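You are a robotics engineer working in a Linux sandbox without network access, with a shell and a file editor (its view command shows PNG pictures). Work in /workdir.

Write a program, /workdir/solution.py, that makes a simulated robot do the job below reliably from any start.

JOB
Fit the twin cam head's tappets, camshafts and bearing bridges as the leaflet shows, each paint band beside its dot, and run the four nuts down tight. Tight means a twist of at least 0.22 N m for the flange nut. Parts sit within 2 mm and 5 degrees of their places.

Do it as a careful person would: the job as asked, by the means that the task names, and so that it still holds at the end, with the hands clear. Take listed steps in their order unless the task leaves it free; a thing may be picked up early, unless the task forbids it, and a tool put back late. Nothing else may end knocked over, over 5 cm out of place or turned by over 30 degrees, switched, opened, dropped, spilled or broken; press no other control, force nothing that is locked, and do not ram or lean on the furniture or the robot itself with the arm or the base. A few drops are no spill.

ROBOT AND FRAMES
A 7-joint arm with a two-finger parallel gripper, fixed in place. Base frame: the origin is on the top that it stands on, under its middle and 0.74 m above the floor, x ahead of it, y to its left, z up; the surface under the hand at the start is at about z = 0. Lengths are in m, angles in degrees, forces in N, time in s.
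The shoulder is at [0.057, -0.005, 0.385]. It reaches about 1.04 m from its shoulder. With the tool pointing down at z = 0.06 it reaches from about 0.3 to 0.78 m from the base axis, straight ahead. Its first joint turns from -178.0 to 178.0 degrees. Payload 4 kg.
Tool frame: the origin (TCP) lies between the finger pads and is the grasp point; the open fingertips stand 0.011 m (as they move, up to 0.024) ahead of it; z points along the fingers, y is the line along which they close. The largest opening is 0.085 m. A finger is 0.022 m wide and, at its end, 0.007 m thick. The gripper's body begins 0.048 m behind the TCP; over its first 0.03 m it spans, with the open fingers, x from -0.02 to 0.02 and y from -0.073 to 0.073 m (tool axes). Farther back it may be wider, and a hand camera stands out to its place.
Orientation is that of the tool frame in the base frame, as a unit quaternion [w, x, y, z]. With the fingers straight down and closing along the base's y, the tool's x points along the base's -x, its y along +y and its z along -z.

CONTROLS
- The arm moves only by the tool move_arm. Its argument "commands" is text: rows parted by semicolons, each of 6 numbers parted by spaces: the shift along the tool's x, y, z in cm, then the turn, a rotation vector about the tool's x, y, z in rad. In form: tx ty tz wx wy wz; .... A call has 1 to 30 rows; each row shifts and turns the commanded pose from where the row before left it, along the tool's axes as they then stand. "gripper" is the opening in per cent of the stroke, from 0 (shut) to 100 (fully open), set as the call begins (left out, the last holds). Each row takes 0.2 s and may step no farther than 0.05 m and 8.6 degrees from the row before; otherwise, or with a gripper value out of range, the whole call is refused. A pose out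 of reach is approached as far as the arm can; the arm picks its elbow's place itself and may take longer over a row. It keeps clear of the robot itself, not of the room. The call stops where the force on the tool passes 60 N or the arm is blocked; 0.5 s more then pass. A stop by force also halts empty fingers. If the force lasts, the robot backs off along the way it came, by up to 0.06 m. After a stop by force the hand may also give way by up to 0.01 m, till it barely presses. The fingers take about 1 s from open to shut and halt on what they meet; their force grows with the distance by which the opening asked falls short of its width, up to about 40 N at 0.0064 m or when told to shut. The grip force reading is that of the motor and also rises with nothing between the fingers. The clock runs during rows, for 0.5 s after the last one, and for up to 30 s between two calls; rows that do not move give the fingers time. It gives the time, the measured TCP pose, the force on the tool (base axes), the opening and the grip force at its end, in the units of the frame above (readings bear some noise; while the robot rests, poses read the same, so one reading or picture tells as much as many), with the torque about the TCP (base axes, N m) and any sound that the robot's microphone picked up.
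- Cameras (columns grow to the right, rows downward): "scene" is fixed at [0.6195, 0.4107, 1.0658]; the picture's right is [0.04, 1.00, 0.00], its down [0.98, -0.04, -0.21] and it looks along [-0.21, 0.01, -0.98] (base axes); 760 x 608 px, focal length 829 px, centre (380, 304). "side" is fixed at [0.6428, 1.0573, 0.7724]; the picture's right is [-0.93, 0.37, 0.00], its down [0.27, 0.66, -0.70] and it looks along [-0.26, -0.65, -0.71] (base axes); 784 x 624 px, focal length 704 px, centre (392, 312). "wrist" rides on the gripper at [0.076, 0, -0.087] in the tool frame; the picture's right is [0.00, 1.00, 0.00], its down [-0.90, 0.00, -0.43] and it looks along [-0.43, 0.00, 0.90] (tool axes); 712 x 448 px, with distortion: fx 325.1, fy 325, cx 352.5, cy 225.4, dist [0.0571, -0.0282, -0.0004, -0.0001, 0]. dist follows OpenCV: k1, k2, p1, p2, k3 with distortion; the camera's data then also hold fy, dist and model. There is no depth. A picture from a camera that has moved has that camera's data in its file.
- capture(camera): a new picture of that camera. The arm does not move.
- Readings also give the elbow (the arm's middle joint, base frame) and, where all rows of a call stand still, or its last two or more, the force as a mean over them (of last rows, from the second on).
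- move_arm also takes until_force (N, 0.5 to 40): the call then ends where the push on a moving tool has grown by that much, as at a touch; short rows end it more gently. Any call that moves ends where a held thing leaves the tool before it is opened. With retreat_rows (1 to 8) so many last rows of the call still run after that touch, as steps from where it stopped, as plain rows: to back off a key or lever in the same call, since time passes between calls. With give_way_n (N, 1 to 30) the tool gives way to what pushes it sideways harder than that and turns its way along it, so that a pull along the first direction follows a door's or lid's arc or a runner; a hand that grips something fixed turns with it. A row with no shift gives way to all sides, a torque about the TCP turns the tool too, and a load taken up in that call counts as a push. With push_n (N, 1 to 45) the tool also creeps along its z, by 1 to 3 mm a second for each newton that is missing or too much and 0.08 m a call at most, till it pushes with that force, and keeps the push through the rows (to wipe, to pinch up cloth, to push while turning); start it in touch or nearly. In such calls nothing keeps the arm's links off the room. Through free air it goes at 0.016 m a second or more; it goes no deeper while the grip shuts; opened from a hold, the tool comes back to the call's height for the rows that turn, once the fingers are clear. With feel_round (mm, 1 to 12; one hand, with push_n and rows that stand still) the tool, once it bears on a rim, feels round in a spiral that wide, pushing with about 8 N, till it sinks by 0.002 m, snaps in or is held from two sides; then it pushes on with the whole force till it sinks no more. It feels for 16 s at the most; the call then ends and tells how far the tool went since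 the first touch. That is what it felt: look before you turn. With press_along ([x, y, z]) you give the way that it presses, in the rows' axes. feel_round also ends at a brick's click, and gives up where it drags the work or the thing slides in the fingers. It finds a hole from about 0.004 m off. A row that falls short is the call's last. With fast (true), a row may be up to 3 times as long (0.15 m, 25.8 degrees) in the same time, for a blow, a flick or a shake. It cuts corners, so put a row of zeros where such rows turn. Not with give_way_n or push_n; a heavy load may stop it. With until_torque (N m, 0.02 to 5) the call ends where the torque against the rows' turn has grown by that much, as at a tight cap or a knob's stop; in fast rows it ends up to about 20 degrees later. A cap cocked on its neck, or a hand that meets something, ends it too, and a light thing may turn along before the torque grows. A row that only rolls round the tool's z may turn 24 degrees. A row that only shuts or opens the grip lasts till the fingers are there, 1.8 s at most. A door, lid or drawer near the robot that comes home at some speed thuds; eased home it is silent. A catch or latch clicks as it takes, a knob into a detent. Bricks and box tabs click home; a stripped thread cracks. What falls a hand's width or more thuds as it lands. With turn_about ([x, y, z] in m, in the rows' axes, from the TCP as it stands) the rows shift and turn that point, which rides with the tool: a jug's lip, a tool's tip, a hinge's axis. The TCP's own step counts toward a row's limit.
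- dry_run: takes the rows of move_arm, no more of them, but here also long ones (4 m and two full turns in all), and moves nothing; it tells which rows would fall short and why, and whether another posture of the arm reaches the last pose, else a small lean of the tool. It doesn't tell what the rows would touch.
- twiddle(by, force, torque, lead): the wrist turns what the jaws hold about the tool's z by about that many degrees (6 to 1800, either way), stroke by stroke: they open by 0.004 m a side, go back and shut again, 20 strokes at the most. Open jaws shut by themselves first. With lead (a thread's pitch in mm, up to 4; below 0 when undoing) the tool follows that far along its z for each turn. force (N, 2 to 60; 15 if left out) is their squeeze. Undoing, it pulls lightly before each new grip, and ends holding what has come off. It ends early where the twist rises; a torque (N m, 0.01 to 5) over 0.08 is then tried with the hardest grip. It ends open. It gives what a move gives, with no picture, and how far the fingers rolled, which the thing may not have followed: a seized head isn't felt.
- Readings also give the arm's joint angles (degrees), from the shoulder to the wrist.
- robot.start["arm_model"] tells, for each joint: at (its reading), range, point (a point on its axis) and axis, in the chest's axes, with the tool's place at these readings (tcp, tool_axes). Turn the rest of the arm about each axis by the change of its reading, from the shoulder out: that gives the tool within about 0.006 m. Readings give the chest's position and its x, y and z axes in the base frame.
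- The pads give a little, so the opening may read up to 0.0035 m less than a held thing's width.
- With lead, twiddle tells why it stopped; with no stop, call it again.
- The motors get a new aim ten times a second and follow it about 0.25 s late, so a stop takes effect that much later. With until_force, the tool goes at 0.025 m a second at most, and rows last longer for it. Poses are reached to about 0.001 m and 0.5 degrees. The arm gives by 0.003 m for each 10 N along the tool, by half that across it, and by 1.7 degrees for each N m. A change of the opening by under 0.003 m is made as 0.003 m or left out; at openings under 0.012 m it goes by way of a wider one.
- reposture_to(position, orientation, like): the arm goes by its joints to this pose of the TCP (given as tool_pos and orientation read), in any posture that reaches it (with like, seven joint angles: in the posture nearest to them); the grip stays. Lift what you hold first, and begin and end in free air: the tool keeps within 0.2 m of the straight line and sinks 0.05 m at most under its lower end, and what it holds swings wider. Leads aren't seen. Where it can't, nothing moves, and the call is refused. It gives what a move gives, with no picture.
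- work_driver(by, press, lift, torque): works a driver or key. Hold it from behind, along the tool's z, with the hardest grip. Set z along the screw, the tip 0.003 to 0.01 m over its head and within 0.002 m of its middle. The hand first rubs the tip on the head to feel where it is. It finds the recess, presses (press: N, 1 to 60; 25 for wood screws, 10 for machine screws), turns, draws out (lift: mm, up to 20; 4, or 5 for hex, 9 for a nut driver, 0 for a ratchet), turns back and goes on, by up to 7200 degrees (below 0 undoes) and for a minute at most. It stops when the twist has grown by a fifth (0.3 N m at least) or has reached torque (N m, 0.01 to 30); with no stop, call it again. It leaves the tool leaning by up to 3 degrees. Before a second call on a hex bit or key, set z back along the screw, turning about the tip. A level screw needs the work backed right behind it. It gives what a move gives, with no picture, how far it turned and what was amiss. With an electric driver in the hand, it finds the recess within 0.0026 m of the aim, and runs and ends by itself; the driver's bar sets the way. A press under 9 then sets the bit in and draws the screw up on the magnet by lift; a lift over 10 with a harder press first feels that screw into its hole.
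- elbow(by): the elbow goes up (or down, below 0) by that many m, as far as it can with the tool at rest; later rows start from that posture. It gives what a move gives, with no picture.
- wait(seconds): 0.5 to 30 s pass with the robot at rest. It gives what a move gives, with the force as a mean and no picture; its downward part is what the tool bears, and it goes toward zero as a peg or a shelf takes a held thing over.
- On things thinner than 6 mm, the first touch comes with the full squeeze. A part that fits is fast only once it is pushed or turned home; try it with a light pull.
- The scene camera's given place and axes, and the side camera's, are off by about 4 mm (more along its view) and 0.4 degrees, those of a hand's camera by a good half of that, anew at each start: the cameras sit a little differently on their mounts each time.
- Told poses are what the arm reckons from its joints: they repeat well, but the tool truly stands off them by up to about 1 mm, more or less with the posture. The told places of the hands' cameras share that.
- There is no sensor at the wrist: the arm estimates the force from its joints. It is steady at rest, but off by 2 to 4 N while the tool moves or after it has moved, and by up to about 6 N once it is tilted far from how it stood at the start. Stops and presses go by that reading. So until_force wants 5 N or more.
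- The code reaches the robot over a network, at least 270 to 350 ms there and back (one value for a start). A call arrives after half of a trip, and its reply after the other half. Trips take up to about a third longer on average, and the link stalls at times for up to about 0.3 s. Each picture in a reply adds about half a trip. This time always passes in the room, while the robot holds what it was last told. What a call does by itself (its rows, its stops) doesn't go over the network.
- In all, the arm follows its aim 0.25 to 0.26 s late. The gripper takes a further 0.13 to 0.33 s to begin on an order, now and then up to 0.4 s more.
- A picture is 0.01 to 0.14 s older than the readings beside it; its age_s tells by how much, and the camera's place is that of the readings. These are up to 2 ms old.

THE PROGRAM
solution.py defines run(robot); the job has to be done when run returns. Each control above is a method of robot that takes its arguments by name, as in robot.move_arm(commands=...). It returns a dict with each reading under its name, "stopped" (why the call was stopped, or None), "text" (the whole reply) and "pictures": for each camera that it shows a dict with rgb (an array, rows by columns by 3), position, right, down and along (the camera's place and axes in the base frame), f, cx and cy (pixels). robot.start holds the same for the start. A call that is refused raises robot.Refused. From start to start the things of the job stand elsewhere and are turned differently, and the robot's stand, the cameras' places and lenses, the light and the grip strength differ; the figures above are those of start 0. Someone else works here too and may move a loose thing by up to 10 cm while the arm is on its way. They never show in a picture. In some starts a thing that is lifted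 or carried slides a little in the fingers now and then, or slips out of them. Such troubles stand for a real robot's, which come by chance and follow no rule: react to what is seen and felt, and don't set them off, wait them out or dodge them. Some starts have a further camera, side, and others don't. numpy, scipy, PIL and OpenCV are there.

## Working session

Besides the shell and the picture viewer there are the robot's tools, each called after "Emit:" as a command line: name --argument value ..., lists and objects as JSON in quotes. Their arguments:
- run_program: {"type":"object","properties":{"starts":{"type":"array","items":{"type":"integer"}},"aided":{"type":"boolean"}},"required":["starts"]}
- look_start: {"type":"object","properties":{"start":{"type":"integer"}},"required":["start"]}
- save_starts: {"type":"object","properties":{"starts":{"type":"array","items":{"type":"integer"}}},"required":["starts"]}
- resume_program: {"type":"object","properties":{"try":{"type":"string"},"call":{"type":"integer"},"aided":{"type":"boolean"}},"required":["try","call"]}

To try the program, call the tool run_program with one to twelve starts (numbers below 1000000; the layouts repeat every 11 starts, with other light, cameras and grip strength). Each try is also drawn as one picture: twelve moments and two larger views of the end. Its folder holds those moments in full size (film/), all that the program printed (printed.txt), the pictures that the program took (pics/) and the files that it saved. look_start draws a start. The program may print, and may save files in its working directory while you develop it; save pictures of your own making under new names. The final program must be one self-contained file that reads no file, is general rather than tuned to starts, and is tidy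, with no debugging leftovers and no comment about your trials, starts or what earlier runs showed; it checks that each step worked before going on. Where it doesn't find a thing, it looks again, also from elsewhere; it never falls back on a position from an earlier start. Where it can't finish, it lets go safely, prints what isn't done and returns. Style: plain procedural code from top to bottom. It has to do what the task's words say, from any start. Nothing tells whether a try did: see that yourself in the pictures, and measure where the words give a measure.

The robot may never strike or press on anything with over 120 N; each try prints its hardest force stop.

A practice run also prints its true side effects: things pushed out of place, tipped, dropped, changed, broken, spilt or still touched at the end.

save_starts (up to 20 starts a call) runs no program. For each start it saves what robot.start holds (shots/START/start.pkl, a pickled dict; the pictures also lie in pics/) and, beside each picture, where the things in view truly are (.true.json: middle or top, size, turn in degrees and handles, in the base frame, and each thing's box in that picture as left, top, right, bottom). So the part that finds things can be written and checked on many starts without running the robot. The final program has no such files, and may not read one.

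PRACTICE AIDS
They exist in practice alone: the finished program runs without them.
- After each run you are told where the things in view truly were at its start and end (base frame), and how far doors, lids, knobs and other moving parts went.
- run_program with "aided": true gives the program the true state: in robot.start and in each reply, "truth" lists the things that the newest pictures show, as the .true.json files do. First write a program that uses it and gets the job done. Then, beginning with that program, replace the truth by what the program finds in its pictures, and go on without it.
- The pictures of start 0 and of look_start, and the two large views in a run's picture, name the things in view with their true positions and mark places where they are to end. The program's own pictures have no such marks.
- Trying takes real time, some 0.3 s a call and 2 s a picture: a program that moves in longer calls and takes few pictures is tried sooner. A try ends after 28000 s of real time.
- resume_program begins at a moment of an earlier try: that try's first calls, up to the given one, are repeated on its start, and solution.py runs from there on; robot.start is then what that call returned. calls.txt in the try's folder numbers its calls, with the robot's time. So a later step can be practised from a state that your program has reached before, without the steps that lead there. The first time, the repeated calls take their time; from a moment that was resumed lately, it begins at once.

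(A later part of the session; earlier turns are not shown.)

```bash
cd /workdir && cat src/p2.py
```

```text
# ---------------------------------------------------------------- seeing

def told_pose(picture):
    u, _, v = np.linalg.svd(np.array([picture['right'], picture['down'], picture['along']], float).T)
    return vec(*picture['position']), u @ v


def camera_of(picture, on_hand):
    cam = SimpleNamespace(
        image=picture['rgb'].astype(np.float32), told=told_pose(picture),
        focus=vec(picture['f'], picture.get('fy', picture['f'])), centre=vec(picture['cx'], picture['cy']),
        dist=picture.get('dist', np.zeros(5)), on_hand=on_hand, tool=arm.pose, before=None)
    if on_hand:
        cam.image *= world.balance
        cam.image = masked(cam, gripper_boxes(arm.pose, arm.gap), 0.0015)
    return cam


def snapshot(name='wrist'):
    """A new picture. The hand camera's told place is also the steadiest reading of the tool's pose."""
    picture = arm.robot.capture(camera=name)['pictures'][name]
    if name == 'wrist':
        pose = compose(told_pose(picture), inverse(arm.camera))
        arm.bias += 0.15 * (arm.pose[0] - pose[0])
        arm.pose = pose
        refine_aim()
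    return camera_of(picture, name == 'wrist')


def eye_of(cam):
    return compose(cam.told, world.mount) if cam.on_hand else cam.told


def project(cam, points):
    position, axes = eye_of(cam)
    local = (points - position) @ axes
    x, y = np.moveaxis(local[..., :2] / np.maximum(local[..., 2:], 0.005), -1, 0)
    k1, k2, p1, p2, k3 = cam.dist
    r = np.minimum(x * x + y * y, 2.0)
    gain = 1 + r * (k1 + r * (k2 + r * k3))
    bent = np.stack([x * gain + 2 * p1 * x * y + p2 * (r + 2 * x * x),
                     y * gain + 2 * p2 * x * y + p1 * (r + 2 * y * y)], -1)
    return np.clip(bent * cam.focus + cam.centre, -5000, 5000)


def masked(cam, boxes, margin=0.001):
    """The camera's image with NaN wherever it shows one of the boxes."""
    mask = np.zeros(cam.image.shape[:2], np.uint8)
    for pose, half in boxes:
        outline = project(cam, corners_of([(pose, half + margin)]))
        cv2.fillConvexPoly(mask, cv2.convexHull(outline.round().astype(np.int32)), 1)
    return np.where(mask[..., None] > 0, np.float32('nan'), cam.image)


def without(cam, boxes):
    return SimpleNamespace(**{**vars(cam), 'image': masked(cam, boxes)})


def sampled(image, pixels):
    if not pixels.size:
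        return np.zeros((*pixels.shape[:-1], 3))
    grid = pixels.astype(np.float32).reshape(-1, pixels.shape[-2], 2)
    values = cv2.remap(image, grid, None, cv2.INTER_LINEAR, borderMode=cv2.BORDER_CONSTANT, borderValue=(np.nan,) * 3)
    return values.reshape(*pixels.shape[:-1], -1)


def colours(cam, points):
    return sampled(cam.image, project(cam, points))


def tinge(rgb, name):
    """How far the colours lean towards the named one, whatever their brightness."""
    r, g, b = np.moveaxis(rgb, -1, 0)
    lead = {'blue': np.minimum(b - r, 2.5 * (b - g)), 'red': r - np.maximum(g, b), 'green': g - np.maximum(r, 0.85 * b),
            'yellow': np.minimum(r, 1.15 * g) - b, 'brass': 3 * np.clip(g - (r + b) / 2, 0, np.maximum(r - b, 0)),
            'grey': rgb.min(-1) - rgb.max(-1), 'black': 60 + 0 * r}[name]
    return lead / (r + g + b + 30)


def mean_colour(cam, points):
    values = colours(cam, points)
    values = values[np.isfinite(values[:, 0])]
    return np.median(values, 0) if len(values) > len(points) / 3 else np.full(3, np.nan)


# An outline is an array of rows: a point, its normal, its tangent, and the colour step that is
# expected along the normal (zeros where any step will do).
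ANY, LIGHTER, BRASS = vec(0, 0, 0), vec(0.58, 0.58, 0.58), vec(0.85, 0.2, -0.5)
LESS = {'blue': vec(0.75, 0.1, -0.65), 'red': vec(-0.7, 0.55, 0.45)}


def contour(points, normals, tangents, step=ANY):
    return np.stack(np.broadcast_arrays(points, normals, tangents, step), 1)


def circle(centre, radius, count, step=ANY):
    normals = around(0 * UP, 1.0, count)
    return contour(centre + radius * normals, normals, np.cross(UP, normals), step)


def segment(a, b, count, step=ANY):
    tangent = unit(b - a)
    return contour(np.linspace(a, b, count), np.cross(tangent, UP), tangent, step)


def band_colour(kind):
    return 'blue' if kind.startswith('inlet') else 'red'


def is_fitted(x, y):
    return any(norm(place[0][:2] - (x, y)) < 0.002 for _, place in world.fitted)


def head_outline(eye):
    """The head's holes, dots, stud ends and flanks as they show from eye, in the head's frame."""
    pieces = [circle(vec(x, 0, FACE), 0.009, 24, LIGHTER) for x in (-0.0545, 0.0545)]
    for side, colour, bore in ((1, 'blue', 0.01425), (-1, 'red', 0.0122)):
        y = side * CAM_LINE
        pieces.append(circle(vec(-0.012, side * 0.052, FACE), 0.0054, 24, LESS[colour]))
        pieces += [circle(vec(x, side * 0.052, FACE), 0.0044, 20, LIGHTER) for x in (-0.084, 0.084)]
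        pieces += [circle(vec(x, y, TAPPET_TOP), bore - 0.0004, 24) if is_fitted(x, y)
                   else circle(vec(x, y, FACE), bore, 24, LIGHTER) for x in BORES]
        pieces += [circle(vec(x, side * STUD_LINE, STUD_TOP), 0.0039, 16) for x in (-PEDESTAL, PEDESTAL)]
        if side * eye[1] < 0.035:
            pieces.append(segment(vec(-0.09, side * 0.0625, FACE), vec(0.09, side * 0.0625, FACE), 24))
    return np.vstack(pieces)


def camshaft_outline(kind, eye):
    """The shaft's flanks and the band's ends as they show from eye, in the shaft's frame."""
    along, paint = vec(1, 0, 0), LESS[band_colour(kind)]
    facing = unit(eye * [0, 1, 1])
    flank = np.cross(facing, along)
    bulge = 0.01 ** 2 / norm(eye[1:])
    pieces = []
    for side in (-1, 1):
        for a, b, radius in ((0, 0.012, 0.0101), (0.015, 0.026, 0.01), (0.044, 0.065, 0.01), (0.096, 0.11, 0.011)):
            xs = np.arange(a + 0.001, b, 0.002 if radius == 0.01 else 0.001)
            axis = np.outer(np.r_[-xs, xs], along)
            pieces.append(contour(axis + side * radius * flank + bulge * facing, side * flank, along))
        angles = np.linspace(-0.9, 0.9, 14)[:, None]
        radial = np.cos(angles) * facing + np.sin(angles) * flank
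        pieces.append(contour(side * 0.013 * along + 0.01 * radial, side * along, np.cross(along, radial), paint))
    return np.vstack(pieces)


def hidden(eye, points, boxes):
    """Which of the points have one of the boxes between them and the eye."""
    rays = eye - points
    blocked = np.zeros(len(points), bool)
    for (centre, axes), half in boxes:
        start, way = (points + 0.002 * unit(rays) - centre) @ axes, rays @ axes + 1e-12
        one, other = (-half - start) / way, (half - start) / way
        blocked |= np.maximum(np.minimum(one, other).max(1), 0) < np.minimum(np.maximum(one, other).min(1), 1)
    return blocked


def stands_out(view, points, face):
    """Where a face with this normal shows. Bright steel that mirrors the table looks like the table."""
    rays = unit(view.eye - points)
    facing = np.sum(face * rays, 1)
    return (facing > view.dull) | (facing > 0) & ((2 * facing[:, None] * face - rays) @ view.up > 0)


def creases(view, points, tangents, *faces):
    """The points of an edge at which one of the faces that meet there stands out."""
    across = np.cross(tangents, unit(view.eye - points))
    shown = np.any([stands_out(view, points, face) for face in faces], 0) if faces else True
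    return contour(points, unit(across), tangents)[shown & (norm(across) > 0.3)]


def straight(view, a, b, *faces):
    return creases(view, np.linspace(a, b, 4 + int(norm(b - a) / 0.002))[1:-1], unit(b - a), *faces)


def rim(view, centre, radius, face, outer=1):
    """The edge of a round end, or with outer = 0 that of a hole in it."""
    radial = around(0 * UP, 1.0, 8 + int(2200 * radius))
    return creases(view, centre + radius * radial, np.cross(UP, radial), face, outer * radial)


def drum(view, radius, top, bottom):
    radial = around(0 * UP, 1.0, 120)
    shown = stands_out(view, radius * radial + (top + bottom) / 2 * UP, radial)
    return [rim(view, top * UP, radius, UP), rim(view, bottom * UP, radius, -UP)] + [
        straight(view, flank + top * UP, flank + bottom * UP) for flank in radius * radial[shown != np.roll(shown, 1)]]


def bridge_edges(view):
    pieces = []
    for along in (EYE[0], -EYE[0]):
        for face, z in ((UP, 0 * UP), (-UP, -0.018 * UP)):
            pieces.append(rim(view, STUD_LINE * along + z, 0.0042, face, 0))
            for x in (0.056,) if face[2] > 0 else (0.056, 0.039, 0.017):
                ends = [x * along + z + side * 0.008 * EYE[1] for side in (-1, 1)]
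                pieces.append(straight(view, *ends, face, along * (x > 0.05)))
        for side in (EYE[1], -EYE[1]):
            bends = [x * along + 0.008 * side + z * UP for x, z in
                     ((0, 0), (0.056, 0), (0.056, -0.018), (0.039, -0.018), (0.017, -0.018), (0, -0.018))]
            pieces += [straight(view, *bends[k:k + 2], side, face) for k, face in ((0, UP), (1, along), (2, -UP), (4, -UP))]
            radial = around(0 * UP, 1.0, 32)[1:16][:, [0, 2, 1]]
            arch = CAM_LINE * along + 0.008 * side - 0.018 * UP + 0.011 * radial
            pieces.append(creases(view, arch, np.cross(side, radial), side, -radial))
    return pieces


def nut_edges(view):
    corners, flats = around(0 * UP, 0.0075, 6), around(0 * UP, 1.0, 12)[1::2]
    hexagon = [rim(view, 0 * UP, 0.0042, UP, 0)]
    for k in range(6):
        a, b, foot = corners[k - 1], corners[k], -0.0066 * UP
        hexagon += [straight(view, a, b, UP, flats[k - 1]), straight(view, a + foot, b + foot, flats[k - 1]),
                    straight(view, b, b + foot, flats[k - 1], flats[k])]
    flange = [rim(view, -0.0068 * UP, 0.0087, UP), rim(view, -NUT_HEIGHT * UP, 0.0087, -UP),
              rim(view, -NUT_HEIGHT * UP, 0.0042, -UP, 0)]
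    pieces = []
    for rows, z, radius in ((np.vstack(hexagon), -0.0074, 0.009), (np.vstack(flange), -0.001, 0.0071)):
        share = (z - rows[:, 0, 2]) / (view.eye[2] - rows[:, 0, 2])
        crossing = rows[:, 0] + share[:, None] * (view.eye - rows[:, 0])
        pieces.append(rows[(share < 0) | (norm(crossing[:, :2]) > radius)])
    return pieces


def lobe_edges(view):
    """Each lobe is a base circle and a nose circle with straight flanks between them."""
    flank = np.cross(unit(view.eye * [0, 1, 1]), EYE[0])
    angles = np.r_[np.linspace(-60, 60, 9), [60] * 5, np.linspace(60, 300, 30), [300] * 5] * DEG
    shares = np.r_[[1] * 9, np.linspace(1, 0, 7)[1:-1], [0] * 30, np.linspace(0, 1, 7)[1:-1]][:, None]
    pieces = []
    for x in BORES:
        radial = np.sign(x) * np.c_[0 * angles, np.cos(angles), np.sin(angles)]
        profile = x * EYE[0] + 0.015 * radial + shares * (0.014 * np.sign(x) * EYE[1] - 0.007 * radial)
        shown = np.sum(radial * unit(view.eye - profile), 1) > 0.15
        for side, way in zip((-0.006 * EYE[0], 0.006 * EYE[0]), (flank, -flank)):
            ridge = profile[np.argmax(profile @ way)]
            pieces += [straight(view, ridge - side, ridge + side),
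                       creases(view, profile[shown] + side, np.cross(EYE[0], radial[shown]))]
    return pieces


def whole_outline(kind, eye, up):
    """A part's edges as they show from eye, however it lies; eye and up are given in its own frame."""
    shape = PARTS[kind].shape
    view = SimpleNamespace(eye=eye, up=up, dull={'exhaust tappet': 0.25, 'nut': 0.5}.get(kind, 1.0))
    if shape == 'tappet':
        return np.vstack(drum(view, PARTS[kind].width / 2 - 0.0001, 0, -0.024))
    if shape == 'bridge':
        return np.vstack(bridge_edges(view))
    if shape == 'camshaft':
        return np.vstack([camshaft_outline(kind, eye)] + lobe_edges(view))
    return np.vstack(nut_edges(view))


def outline_of(kind, pose, cam, whole=False):
    """The edges that the camera should see on a thing at this pose, in the base frame.

    Of an upright part these are only the plainest, unless the whole outline is asked for.
    """
    shape = 'head' if kind == 'head' else PARTS[kind].shape
    eye = compose(inverse(pose), eye_of(cam))[0]
    if whole:
        rows = whole_outline(kind, eye, pose[1][2])
    elif shape == 'head':
        rows = head_outline(eye)
        boxes = deck_boxes(ORIGIN) + held_boxes(compose(inverse(pose), cam.tool))
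        rows = rows[~hidden(eye, rows[:, 0], boxes)]
    elif shape == 'tappet':
        rows = circle(0 * UP, PARTS[kind].width / 2 - 0.0002, 48)
    elif shape == 'nut':
        corners, flange = around(0 * UP, 0.0075, 6), circle(-0.007 * UP, 0.0087, 36, -BRASS)
        rows = np.vstack([circle(0 * UP, 0.0042, 24, BRASS), flange[(flange[:, 1] @ unit(eye) > -0.1) & (pose[0][2] < 0.03)]] + [
            segment(0.85 * a + 0.15 * b, 0.15 * a + 0.85 * b, 6) for a, b in zip(corners, np.roll(corners, -1, 0))])
    elif shape == 'bridge':
        rows = np.vstack([piece for side in (-1, 1) for piece in (
            circle(vec(side * STUD_LINE, 0, 0), 0.0042, 24),
            segment(side * vec(-0.05, -0.008, 0), side * vec(0.05, -0.008, 0), 30))])
    else:
        rows = camshaft_outline(kind, eye)
    rows[:, :3] = rows[:, :3] @ pose[1].T
    rows[:, 0] += pose[0]
    return rows


def find_edges(cam, rows, span):
    """Search along each normal for its edge.

    Returns the points whose search lay in view, how far off their edges are (in pixels, NaN where
    there is none), and by how many pixels a shift of the point along each axis would move the edge.
    """
    points, normals, tangents, steps = np.moveaxis(rows, 1, 0)
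    rays = points - eye_of(cam)[0]
    across = unit(np.cross(tangents, rays))
    slope = np.sum(across * normals, 1)
    lever = across * (np.sign(slope) * cam.focus[0] / norm(rays))[:, None]
    offsets = np.linspace(-span, span, 21)
    pixels = np.abs(slope) * cam.focus[0] / norm(rays)
    values = colours(cam, points[:, None] + normals[:, None] * offsets[:, None])
    seen = np.isfinite(values).all((1, 2)) & (np.abs(slope) > 0.3)
    if not seen.any():
        return points[seen], np.zeros(0), lever[seen]
    values, steps, pixels = values[seen], steps[seen], pixels[seen]
    spacing = pixels * span / 10
    change = gaussian_filter1d(values, max(0.7 / np.median(spacing), 0.7), axis=1, order=1, mode='nearest')
    strength = np.where(norm(steps)[:, None] > 0, np.sum(change * steps[:, None], 2), norm(change))
    best = np.argmax(strength * (1 - 0.4 * (offsets / span) ** 2), 1)
    index = np.clip(best, 1, 19)
    before, peak, after = (strength[np.arange(len(index)), index + k] for k in (-1, 0, 1))
    place = index - 10 + np.clip(0.5 * (before - after) / np.minimum(before - 2 * peak + after, -1e-6), -2, 2)
    found = (best > 1) & (best < 19) & (peak / spacing > 4)
    return points[seen], np.where(found, place * spacing, np.nan), lever[seen]


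def robust_solve(matrix, misses, limit, prior, offset):
    """Least squares with Tukey's weights; prior and offset hold the unknowns near their first guess."""
    matrix, misses = matrix[np.isfinite(misses)], misses[np.isfinite(misses)]
< truncated lines 318-415 >
... - b), norm(c - d)
    scores = np.maximum(across - along, 0) / (across + 15)
    return np.nansum(scores) / max(np.isfinite(scores).sum(), 24)


def head_in(cam, centre, half):
    """The head's pose from its two dots and its holes, or None."""
    flat, places = plan_view(cam, vec(*centre[:2], FACE), half, 0.001 if half < 0.35 else 0.002)
    best = None
    reds = paint_spots(flat, places, 'red', 0.0055, 0.03, 30)
    for blue in paint_spots(flat, places, 'blue', 0.0055, 0.03, 40):
        for red in reds:
            if abs(norm(blue - red) - 0.104) < 0.008:
                axes = spin(heading(blue - red) - np.pi / 2)
                pose = (blue + red) / 2 - axes @ vec(-0.012, 0, FACE), axes
                found = fit('head', pose, [cam], freedom(x=0.01, y=0.01, z=0.008, yaw=0.1), (0.005, 0.004, 0.003, 0.002))
                if found.count > 50 and found.match > 0.4 and (best is None or found.count > best.count):
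                    best = found
    return best and at_height(best.pose, 0)


def tray_in(flats, places, colour):
    """The floor of the tray of this colour as a box, from plan views of the table, or None."""
    cell = places[0, 1, 0] - places[0, 0, 0]
    mask = np.any([tinge(flat, colour) > (0.14 if colour == 'blue' else 0.07) for flat in flats], 0)
    mask &= norm(places - SHOULDER * [1, 1, 0]) < 0.98
    mask = cv2.morphologyEx(mask.astype(np.uint8), cv2.MORPH_CLOSE, np.ones((9, 9), np.uint8))
    best, floor = 0.012, None
    for patch in cv2.findContours(mask, cv2.RETR_EXTERNAL, cv2.CHAIN_APPROX_SIMPLE)[0]:
        middle, sides, angle = cv2.minAreaRect(patch)
        area, (x, y) = cv2.contourArea(patch) * cell ** 2, vec(*sides) * cell / 2
        if area > best and max(x, y) < 0.165 and min(x, y) > 0.045:
            pose = vec(*places[0, 0, :2] + cell * vec(*middle), 0), spin(angle * DEG)
            best, floor = area, box(pose, (-x, x), (-y, y), (0, TRAY_FLOOR))
    return floor


def opened(mask, cells):
    """The mask without what is narrower than so many cells."""
    return cv2.morphologyEx(mask.astype(np.uint8), cv2.MORPH_OPEN, np.ones((cells, cells), np.uint8)) > 0


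def bare_in(flats, places):
    """Where plan views show the table's top, whose colour is the commonest round the head."""
    hues = np.array([flat / (flat.sum(2, keepdims=True) + 1) for flat in flats])
    samples = hues[:, norm(places - world.head[0]) < 0.2][:, ::5].reshape(-1, 3)
    samples = samples[np.isfinite(samples[:, 0])]
    table = max(samples[::10], key=lambda hue: np.sum(norm(samples - hue) < 0.03))
    bare = [cv2.medianBlur((norm(hue - table) < 0.055).astype(np.uint8), 3) for hue in hues]
    return np.any([opened(mask, 5) for mask in bare], 0)


def depth_in(mask, cell):
    """How far each cell lies from the edge of the mask."""
    return cell * cv2.distanceTransform(np.pad(mask, 1).astype(np.uint8), cv2.DIST_L2, 5)[1:-1, 1:-1]


def guesses_in(cam, kind, centre, half):
    """Rough poses at which the picture may show a part of this kind."""
    part = PARTS[kind]
    cell = np.clip(0.8 * norm(eye_of(cam)[0] - centre) / cam.focus[0], 0.0005, 0.001)
    proud = 0.008 * UP * (part.shape == 'camshaft')
    flat, places = plan_view(cam, centre + proud, half, cell)
    if part.shape == 'tappet':
        return [(p, EYE) for p in round_spots(flat, places, part.width / 2, 0.35, 14)]
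    if part.shape == 'bridge':
        holes = round_spots(flat, places, 0.0043, 0.35, 24)
        return [((a + b) / 2, spin(heading(a - b))) for k, a in enumerate(holes) for b in holes[:k]
                if abs(norm(a - b) - 2 * STUD_LINE) < 0.005]
    if part.shape == 'nut':
        spots = [p for p in round_spots(flat, places, 0.0043, 0.25, 24)
                 if tinge(mean_colour(cam, around(p, 0.0055)), 'yellow') > 0.03]
        yaws = np.arange(0, 60, 6) * DEG
    else:
        spots = [p - proud for p in paint_spots(flat, places, band_colour(kind), 0.012, 0.08, 4)]
        yaws = np.arange(0, 180, 2) * DEG
    return [max(((p, spin(yaw)) for yaw in yaws), key=lambda pose: edge_match(kind, pose, cam)) for p in spots]


def looks_like(kind, pose, cam):
    """Whether the colours at this pose are those of the part."""
    shape = PARTS[kind].shape
    if shape == 'nut':
        return tinge(mean_colour(cam, around(pose[0], 0.0056)), 'yellow') > 0.02
    if shape == 'camshaft':
        band, bare = (mean_colour(cam, pose[0] + 0.009 * UP + np.outer(xs, pose[1][:, 0]))
                      for xs in (np.linspace(-0.01, 0.01, 9), vec(-24, -21, -18, 18, 21, 24) / 1000))
        return tinge(band, band_colour(kind)) > 0.12 > tinge(bare, band_colour(kind))
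    top = mean_colour(cam, around(pose[0], 0.005 if shape == 'bridge' else 0.008))
    grey = tinge(top, 'blue') < (0.17 if kind == 'exhaust tappet' else 0.08) and tinge(top, 'green') < 0.08 and tinge(top, 'yellow') < 0.1
    return grey and (kind == 'exhaust tappet' or top.mean() > 70)


def convincing(thing, cam):
    least = 0.33 if PARTS[thing.kind].shape == 'camshaft' else 0.52
    return thing.count > 24 and thing.share > 0.65 and thing.match > least and looks_like(thing.kind, thing.pose, cam)


def sprocket_first(pose, cam):
    """The camshaft's pose with x towards its black sprocket, or None if its ends do not tell."""
    disc = vec(0.124, 0, 0) + around(0 * UP, 0.018, 24)[:, [2, 0, 1]]
    poses = [spun(pose, yaw) for yaw in (0, np.pi)]
    paint = mean_colour(cam, around(pose[0] + 0.009 * UP, 0.004)).max()
    shades = [mean_colour(cam, p + disc[disc[:, 2] > 0] @ axes.T).max() / paint for p, axes in poses]
    one, other = np.nan_to_num(shades, nan=0.27)
    return poses[int(other < one)] if min(one, other) < min(0.75 * max(one, other), 0.271) else None


def parts_in(cam, kind, centre, half):
    """The parts of this kind that lie within half of centre, at its height."""
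    found = [fit(kind, pose, [cam], spans=(0.005, 0.003, 0.002, 0.0015))
             for pose in guesses_in(cam, kind, centre, half)]
    kept = []
    for thing in sorted(found, key=lambda thing: -thing.match):
        if convincing(thing, cam) and all(norm(thing.pose[0] - other.pose[0]) > 0.014 for other in kept):
            if PARTS[kind].shape == 'camshaft':
                thing.pose = sprocket_first(thing.pose, cam)
            if thing.pose:
                kept.append(thing)
    return kept


def driver_in(cam, centre, half):
    """Boxes around the red handle of the nut driver, which stands tall among the parts."""
    flat, places = plan_view(cam, vec(*centre[:2], 0.1), half, 0.002)
    mask = (tinge(flat, 'red') > 0.2).astype(np.uint8)
    boxes = []
    for patch in cv2.findContours(mask, cv2.RETR_EXTERNAL, cv2.CHAIN_APPROX_SIMPLE)[0]:
        (column, row), sides, angle = cv2.minAreaRect(patch)
        if 0.045 < max(sides) * 0.002 < 0.12 and min(sides) * 0.002 > 0.008:
            pose = places[0, 0] + 0.002 * vec(column, row, 0), spin((angle + 90 * (sides[1] > sides[0])) * DEG)
            boxes += [box(pose, (-0.05, 0.05), (-0.011, 0.011), (-0.015, 0.01)),
                      box(pose, (-0.013, 0.013), (-0.013, 0.013), (-0.1, -0.065))]
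    return boxes


HUES = {'inlet tappet': ('grey', -0.11), 'exhaust tappet': ('black', 0.36), 'inlet camshaft': ('blue', 0.14),
        'exhaust camshaft': ('red', 0.14), 'bridge': ('grey', -0.11), 'nut': ('brass', 0.06)}


def likeness(kind, rgb):
    """From -1 to 1, how much the colours are those of the part."""
    name, least = HUES[kind]
    return np.tanh((tinge(rgb, name) - least) / 0.04)


def core_of(kind):
    """Points inside a part, which have its colour from wherever they are seen."""
    shape = PARTS[kind].shape
    if shape == 'tappet':
        return np.vstack([around(z * UP, 0.007, 6) for z in (-0.002, -0.012, -0.022)])
    if shape == 'nut':
        return np.vstack([around(-0.001 * UP, 0.0058, 12), around(-0.007 * UP, 0.007, 12)])
    if shape == 'bridge':
        return np.linspace(-0.052, 0.052, 19)[:, None] * EYE[0] - 0.005 * UP
    return grid_of((0.01, 0.006, 0.006), (0.01, 0.006, 0.006))


def ranked(kind, poses, cams, shifts, whole=False):
    """Each pose moved by that of the shifts at which it suits the pictures' edges and colours best, best first."""
    maps = [(edge_field(cam.image)[..., None].view(np.float32), likeness(kind, cam.image)) for cam in cams]
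    small, level = PARTS[kind].shape in ('tappet', 'nut'), level_at(middle_of(kind, poses[0]))
    dip, results = 0.014 if level > TRAY_RIM else 0.002, []
    for pose in poses:
        moves = shifts(pose) if callable(shifts) else shifts
        total, count = np.zeros((2, 2, len(moves)))
        for cam, (field, like) in zip(cams, maps):
            rows = outline_of(kind, pose, cam, whole)
            if not len(rows):
                continue
            offsets = (project(cam, pose[0] + moves) - project(cam, pose[0]))[:, None].astype(np.float32)
            pixels = project(cam, rows[:, 0])
            way = (project(cam, rows[:, 0] + 0.0005 * rows[:, 2]) - pixels) @ [1, 1j]
            edges = sampled(field, pixels.astype(np.float32) + offsets).view(np.complex64)[..., 0]
            edges = -(edges * (way.conj() / way).astype(np.complex64)).real
            hues = sampled(like, project(cam, pose[0] + core_of(kind) @ pose[1].T) + offsets)[..., 0]
            for k, values in enumerate((edges, hues)):
                total[k] += np.nan_to_num(values).mean(1)
                count[k] += np.isfinite(values).mean(1)
        edges, hues = total / (count + 0.1 * len(cams))
        score = edges + 0.4 * hues
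        if whole:
            over = lowest_of(kind, pose) + moves[:, 2] - small * level
            score = score + 40 * np.minimum(over + dip, 0) - small * np.clip(12 * (over - 0.002), 0, 0.08)
        best = np.argmax(score)
        results.append(SimpleNamespace(score=score[best], edges=edges[best], hue=hues[best],
                                       pose=(pose[0] + moves[best], pose[1])))
    return sorted(results, key=lambda result: -result.score)


def attitudes(kind):
    """The ways in which a part of this kind may come to lie, as far as its outline tells them apart."""
    shape = PARTS[kind].shape
    if shape in ('tappet', 'nut'):
        tilts, turns = ((0, 25, 50, 75, 100, 125, 150, 180), (0, 20, 40)) if shape == 'nut' else ((0, 25, 45, 65, 90), (0,))
        return [spin(yaw) @ turned([0, tilt, 0]) @ spin(turn * DEG) for tilt in vec(*tilts) * DEG for turn in turns
                for yaw in np.linspace(0, 2 * np.pi, 1 + int(23 * np.sin(tilt)), endpoint=False)]
    return [spin(yaw) @ turned([0, pitch, 0]) @ turned([roll, 0, 0]) for yaw in np.arange(0, 180, 4) * DEG
            for pitch in vec(-28, -14, 0, 14, 28) * DEG for roll in np.arange(0, 360, 90 if shape == 'bridge' else 360) * DEG]


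def pulled_in(kind, pose, cams):
    """The pose at which the part's outline lies on the edges near it."""
    shape = PARTS[kind].shape
    tips = 0.2 * (shape != 'bridge' or abs(pose[1][2, 0]) < 0.99)
    free = freedom(0.005, 0.005, 0.005, 0.2 * (shape != 'camshaft'), tips, tips * (shape != 'tappet'))
    spans = (0.002, 0.0015, 0.0012) if shape == 'nut' else (0.004, 0.003, 0.002, 0.002, 0.0015, 0.0012)
    return fit(kind, pose, cams, free, spans, whole=shape != 'camshaft').pose


def lying_at(kind, spot, cams, turns, reach=0.012):
    """The likeliest pose of a part whose middle is near the spot, with one of these turns or nearly."""
    whole = PARTS[kind].shape != 'camshaft'
    poses = [(spot - middle_of(kind, (0 * UP, axes)), axes) for axes in turns]
    shifts = grid_of((max(reach, 0.03 * (kind == 'bridge' and len(turns) > 1)), reach, 0.009), (0.002, 0.002, 0.003))
    rough = ranked(kind, poses, cams, lambda pose: shifts @ spin(heading(pose[1][:, 0])).T, whole)
    shifts = grid_of((0.0015, 0.0015, 0.002), (0.0005, 0.0005, 0.001))
    poses = [guess.pose for guess in ranked(kind, [guess.pose for guess in rough[:30]], cams, shifts, whole)[:8]]
    return ranked(kind, poses + [pulled_in(kind, pose, cams) for pose in poses], cams, np.zeros((1, 3)), whole)[0]


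def novelty(cam, flat, places):
    """From 0.2 to 1, how much a plan view differs from the one taken from the same pose before."""
    if cam.before is None:
        return 1.0
    old = colours(cam.before, places)
    change = norm(cv2.GaussianBlur(flat - old, None, 1.0)) / (norm(flat) + norm(old) + 60)
    return np.clip(minimum_filter(np.nan_to_num(change, nan=0.06), 3) / 0.09 - 0.2, 0.2, 1)


def patches_of(kind, cams, centre, half):
    """Places round centre, at its height, at which the pictures show a new patch of the part's colour, with their scores."""
    size = 2.0 if kind == 'nut' else 3.0
    views = [(cam, *plan_view(cam, centre, half, 0.002)) for cam in cams]
    likes = np.array([(likeness(kind, flat) + 1) / 2 * novelty(cam, flat, places) for cam, flat, places in views])
    like = np.nansum(likes, 0) / (np.isfinite(likes).sum(0) + 0.3)
    score = cv2.GaussianBlur(like, None, size) - 0.7 * cv2.GaussianBlur(like, None, 4 * size)
    return [(score[index], views[0][2][index]) for index in peaks(score, 0.05, 6, 60)]


def hollowness(kind, pose, cams):
    """How much the tappet's lower end, rather than its top, looks like the mouth of a cup: dark within a lighter rim."""
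    total, radius = 0.0, PARTS[kind].width / 2
    radii = np.r_[np.linspace(0.003, radius - 0.0035, 5), radius - 0.0015]
    for cam in cams:
        eye = compose(inverse(pose), eye_of(cam))[0]
        for z, sign in ((0.0, -1), (-PARTS[kind].height, 1)):
            facing = -sign * unit(eye - z * UP)[2]
            shades = colours(cam, pose[0] + np.array([around(z * UP, r, 24) for r in radii]) @ pose[1].T).mean(2) + 5
            if facing > 0.25 and np.isfinite(shades).mean(1).min() > 0.6:
                darkness = 0.64 - np.nanpercentile(shades[:-1], 10) / np.nanmedian(shades[-1])
                total += sign * facing * np.clip(darkness, -0.3, 0.3)
    return total


def right_way_round(kind, pose, cams):
    """Settle what an outline leaves open: which end of a tappet is its top, and how a camshaft is turned."""
    shape = PARTS[kind].shape
    if shape == 'tappet' and hollowness(kind, pose, cams) < 0:
        return compose(pose, (-PARTS[kind].height * UP, turned([np.pi, 0, 0])))
    if shape == 'camshaft':
        pose = pulled_in(kind, pose, cams)
        ends = [end for end in (sprocket_first(pose, cam) for cam in cams) if end]
        way = sum(end[1][:, 0] for end in ends) if ends else 0 * UP
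        if norm(way) < 0.5:
            return None
        level = spin(heading(way)) @ turned([0, -np.arcsin(unit(way)[2]), 0])
        rolls = [rolled((pose[0], level), roll) for roll in np.arange(0, 360, 4) * DEG]
        pose = ranked(kind, rolls, cams, grid_of((0.001, 0.001, 0.001), (0.001, 0.001, 0.001)), True)[0].pose
        free = freedom(0.002, 0.002, 0.002, 0.2, 0.02, 0.02)
        return fit(kind, pose, cams, free, (0.003, 0.002, 0.0015, 0.0012), whole=True).pose
    return pose
```

```bash
cd /workdir && cat dev/build.py dev/ed.py dev/sm.sh; cat w/x_head.py; cat w/t77.py; cat w/t76.py; ls runs | tail -30
```

```text
import sys,re
src=''.join(open('/workdir/src/%s.py'%f).read() for f in ('p1','p2','p3'))
def dev_source(extra=''):
    names=set(re.findall(r'^def (\w+)',src,re.M))
    enter=[n for n in 'learn_camera find_head survey find_part fit_part pick insert run_down suspects inspect set_aside set_down seated press find_nut_again secure'.split() if n in names]
    exit_=[n for n in 'fit parts_in plan_for head_in calibrate height_over find_nut lower_to feel_in lying_at right_way_round at_rest plan_aside hollowness step_at'.split() if n in names]
    return src+'\nTRACE_ENTER=%r\nTRACE_EXIT=%r\n'%(enter,exit_)+open('/workdir/dev/tail.py').read()+extra
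if __name__=='__main__':
    if sys.argv[1:]==['final']: out=src
    else: out=dev_source(''.join('\n'+open(f).read() for f in sys.argv[1:]))
    compile(out,'solution','exec'); open('/workdir/solution.py','w').write(out); print(len(out.split('\n')),'lines')
import re
def sub(f,a,b,n=1):
    p=open('/workdir/src/%s.py'%f).read(); assert p.count(a)>=1,(f,a); assert n is None or p.count(a)==n,(p.count(a),a)
    open('/workdir/src/%s.py'%f,'w').write(p.replace(a,b))
def setdef(f,name,text):
    """replace a top-level def (text may hold several, or be empty)"""
    p=open('/workdir/src/%s.py'%f).read(); a=re.search(r'^def %s\('%name,p,re.M).start(); m=re.compile(r'\n\n\n(?=\S)').search(p,a)
    rest=p[m.end():] if m else ''
    t=text.strip('\n'); p=p[:a]+(t+('\n\n\n' if rest else '\n') if t else '')+rest
    open('/workdir/src/%s.py'%f,'w').write(p.rstrip('\n')+'\n')
#!/bin/bash
# summary of recovery logs
for r in "$@"; do echo "== $r"; grep -E "DROP|INSPECT|RESULT|< hollowness|< plan_aside|< suspects|< press|Error|Traceback|< seated False|< plan_for" runs/$r/log.txt | sed -E 's/^ +//; s/pose=.*tool=/tool=/; s/stance=.*gap=/gap=/' | cut -c1-${W:-210}; done
import numpy as np
from scipy.spatial.transform import Rotation
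D = np.pi / 180
def run(robot):
    S = {'r': robot.start}
    def yaw():
        w, x, y, z = S['r']['orientation']; a = Rotation.from_quat([x, y, z, w]).as_matrix()[:, 0]
        return np.arctan2(a[1], a[0]) / D
    def mv(rows, note='', **kw):
        r = S['r'] = robot.move_arm(commands='; '.join('%.4f %.4f %.4f 0 0 %.5f' % (*[v / 10 for v in row[:3]], row[3] * D) for row in rows), **kw)
        print(note, 'p', np.round(np.array(r['tool_pos']) * 1000, 1), 'y%.1f' % yaw(), 'F', r['wrist_force'], 'T%.2f' % r['torque'][2], 'g%.1f/%.0f' % (r['finger_gap'] * 1000, r['gripper_force']), (r['stopped'] or '')[:40])
        return r
    def roll(a, dz=0, step=15, **kw):
        n = int(abs(a) / step) + 1
        return mv([(0, 0, dz / n, a / n)] * n, 'roll %.0f' % a, **kw)
    def nut():
        r = robot.capture(camera='wrist'); t = r['truth']; t = t['things'] if isinstance(t, dict) else t
        p = np.array(S['r']['tool_pos'])
        n = min((q for q in t if 'nut' in q['name']), key=lambda q: np.linalg.norm(np.array(q['centre']) - p))
        h = [q for q in t if 'head' in q['name']][0]
        print('NUT', n['centre'], n['yaw'], 'head', h['yaw'], h['centre'], 'REL', (n['yaw'] - h['yaw']) % 60)
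        return n['yaw']
    def align(ny):
        roll((yaw() - ny - 30) % 60 - 60)
    Z = (0, 0, 0, 0)
    shut = lambda: mv([Z], 'shut', gripper=0)
    wide = lambda: mv([Z], 'open', gripper=25)
import sys,re
for run in sys.argv[1:]:
    L=open('/workdir/runs/%s/log.txt'%run).read().split('\n'); out=[]; seq=[]; n=0
    for l in L:
        if '> run_down' in l: seq=[]; n=0
        m=re.search(r' T(\S+) g([\d.]+)/(\d+)',l)
        if m: seq.append((float(m.group(1)),float(m.group(2)),int(m.group(3)))); n+='until_torque' in l
        if '< run_down' in l:
            k=max(i for i,s in enumerate(seq) if s[1]<18)
            out.append('%s n%d T[%s] g%.1f/%d after %.2f'%(l.split()[-1],n,' '.join('%.2f'%s[0] for s in seq[k-2:k+1]),seq[k][1],seq[k][2],seq[k+1][0]))
    print(run[-2:],' | '.join(out))
exec(open('/workdir/dev/lib.py').read())
import sys
np.set_printoptions(precision=0,suppress=True)
for run in sys.argv[2:]:
    R,S=run_data(run); last=None; out=[]
    for n,(name,kw,r) in enumerate(R):
        if 'joint angles' not in r: continue
        w,x,y,z=r['orientation']; pose=vec(*r['tool_pos']),Rotation.from_quat([x,y,z,w]).as_matrix()
        q=vec(*r['joint angles']); off=wrap(q[6]*DEG-roll_of(pose))/DEG; out.append(off)
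        if sys.argv[1]=='v' and (last is None or np.abs(q[:6]-last[:6]).max()>45):
            print(n,name,q,'off %.0f'%off,'elbow',vec(*r['elbow'])*1000,'tcp',pose[0]*1000,'lean %.0f'%(tilt_of(-pose[1])/DEG)); last=q
    print(run,np.percentile(out,[0,5,50,95,100]))
023_start2
023_start30
023_start4
023_start41
023_start9
024_start10
024_start13
024_start28
024_start30
024_start31
024_start41
025_start13
025_start28
026_start42
026_start43
026_start44
026_start45
026_start46
026_start47
026_start48
026_start49
026_start50
026_start51
026_start52
026_start53
027_start45
028_start43
029_start43
030_start43
031_start43
```

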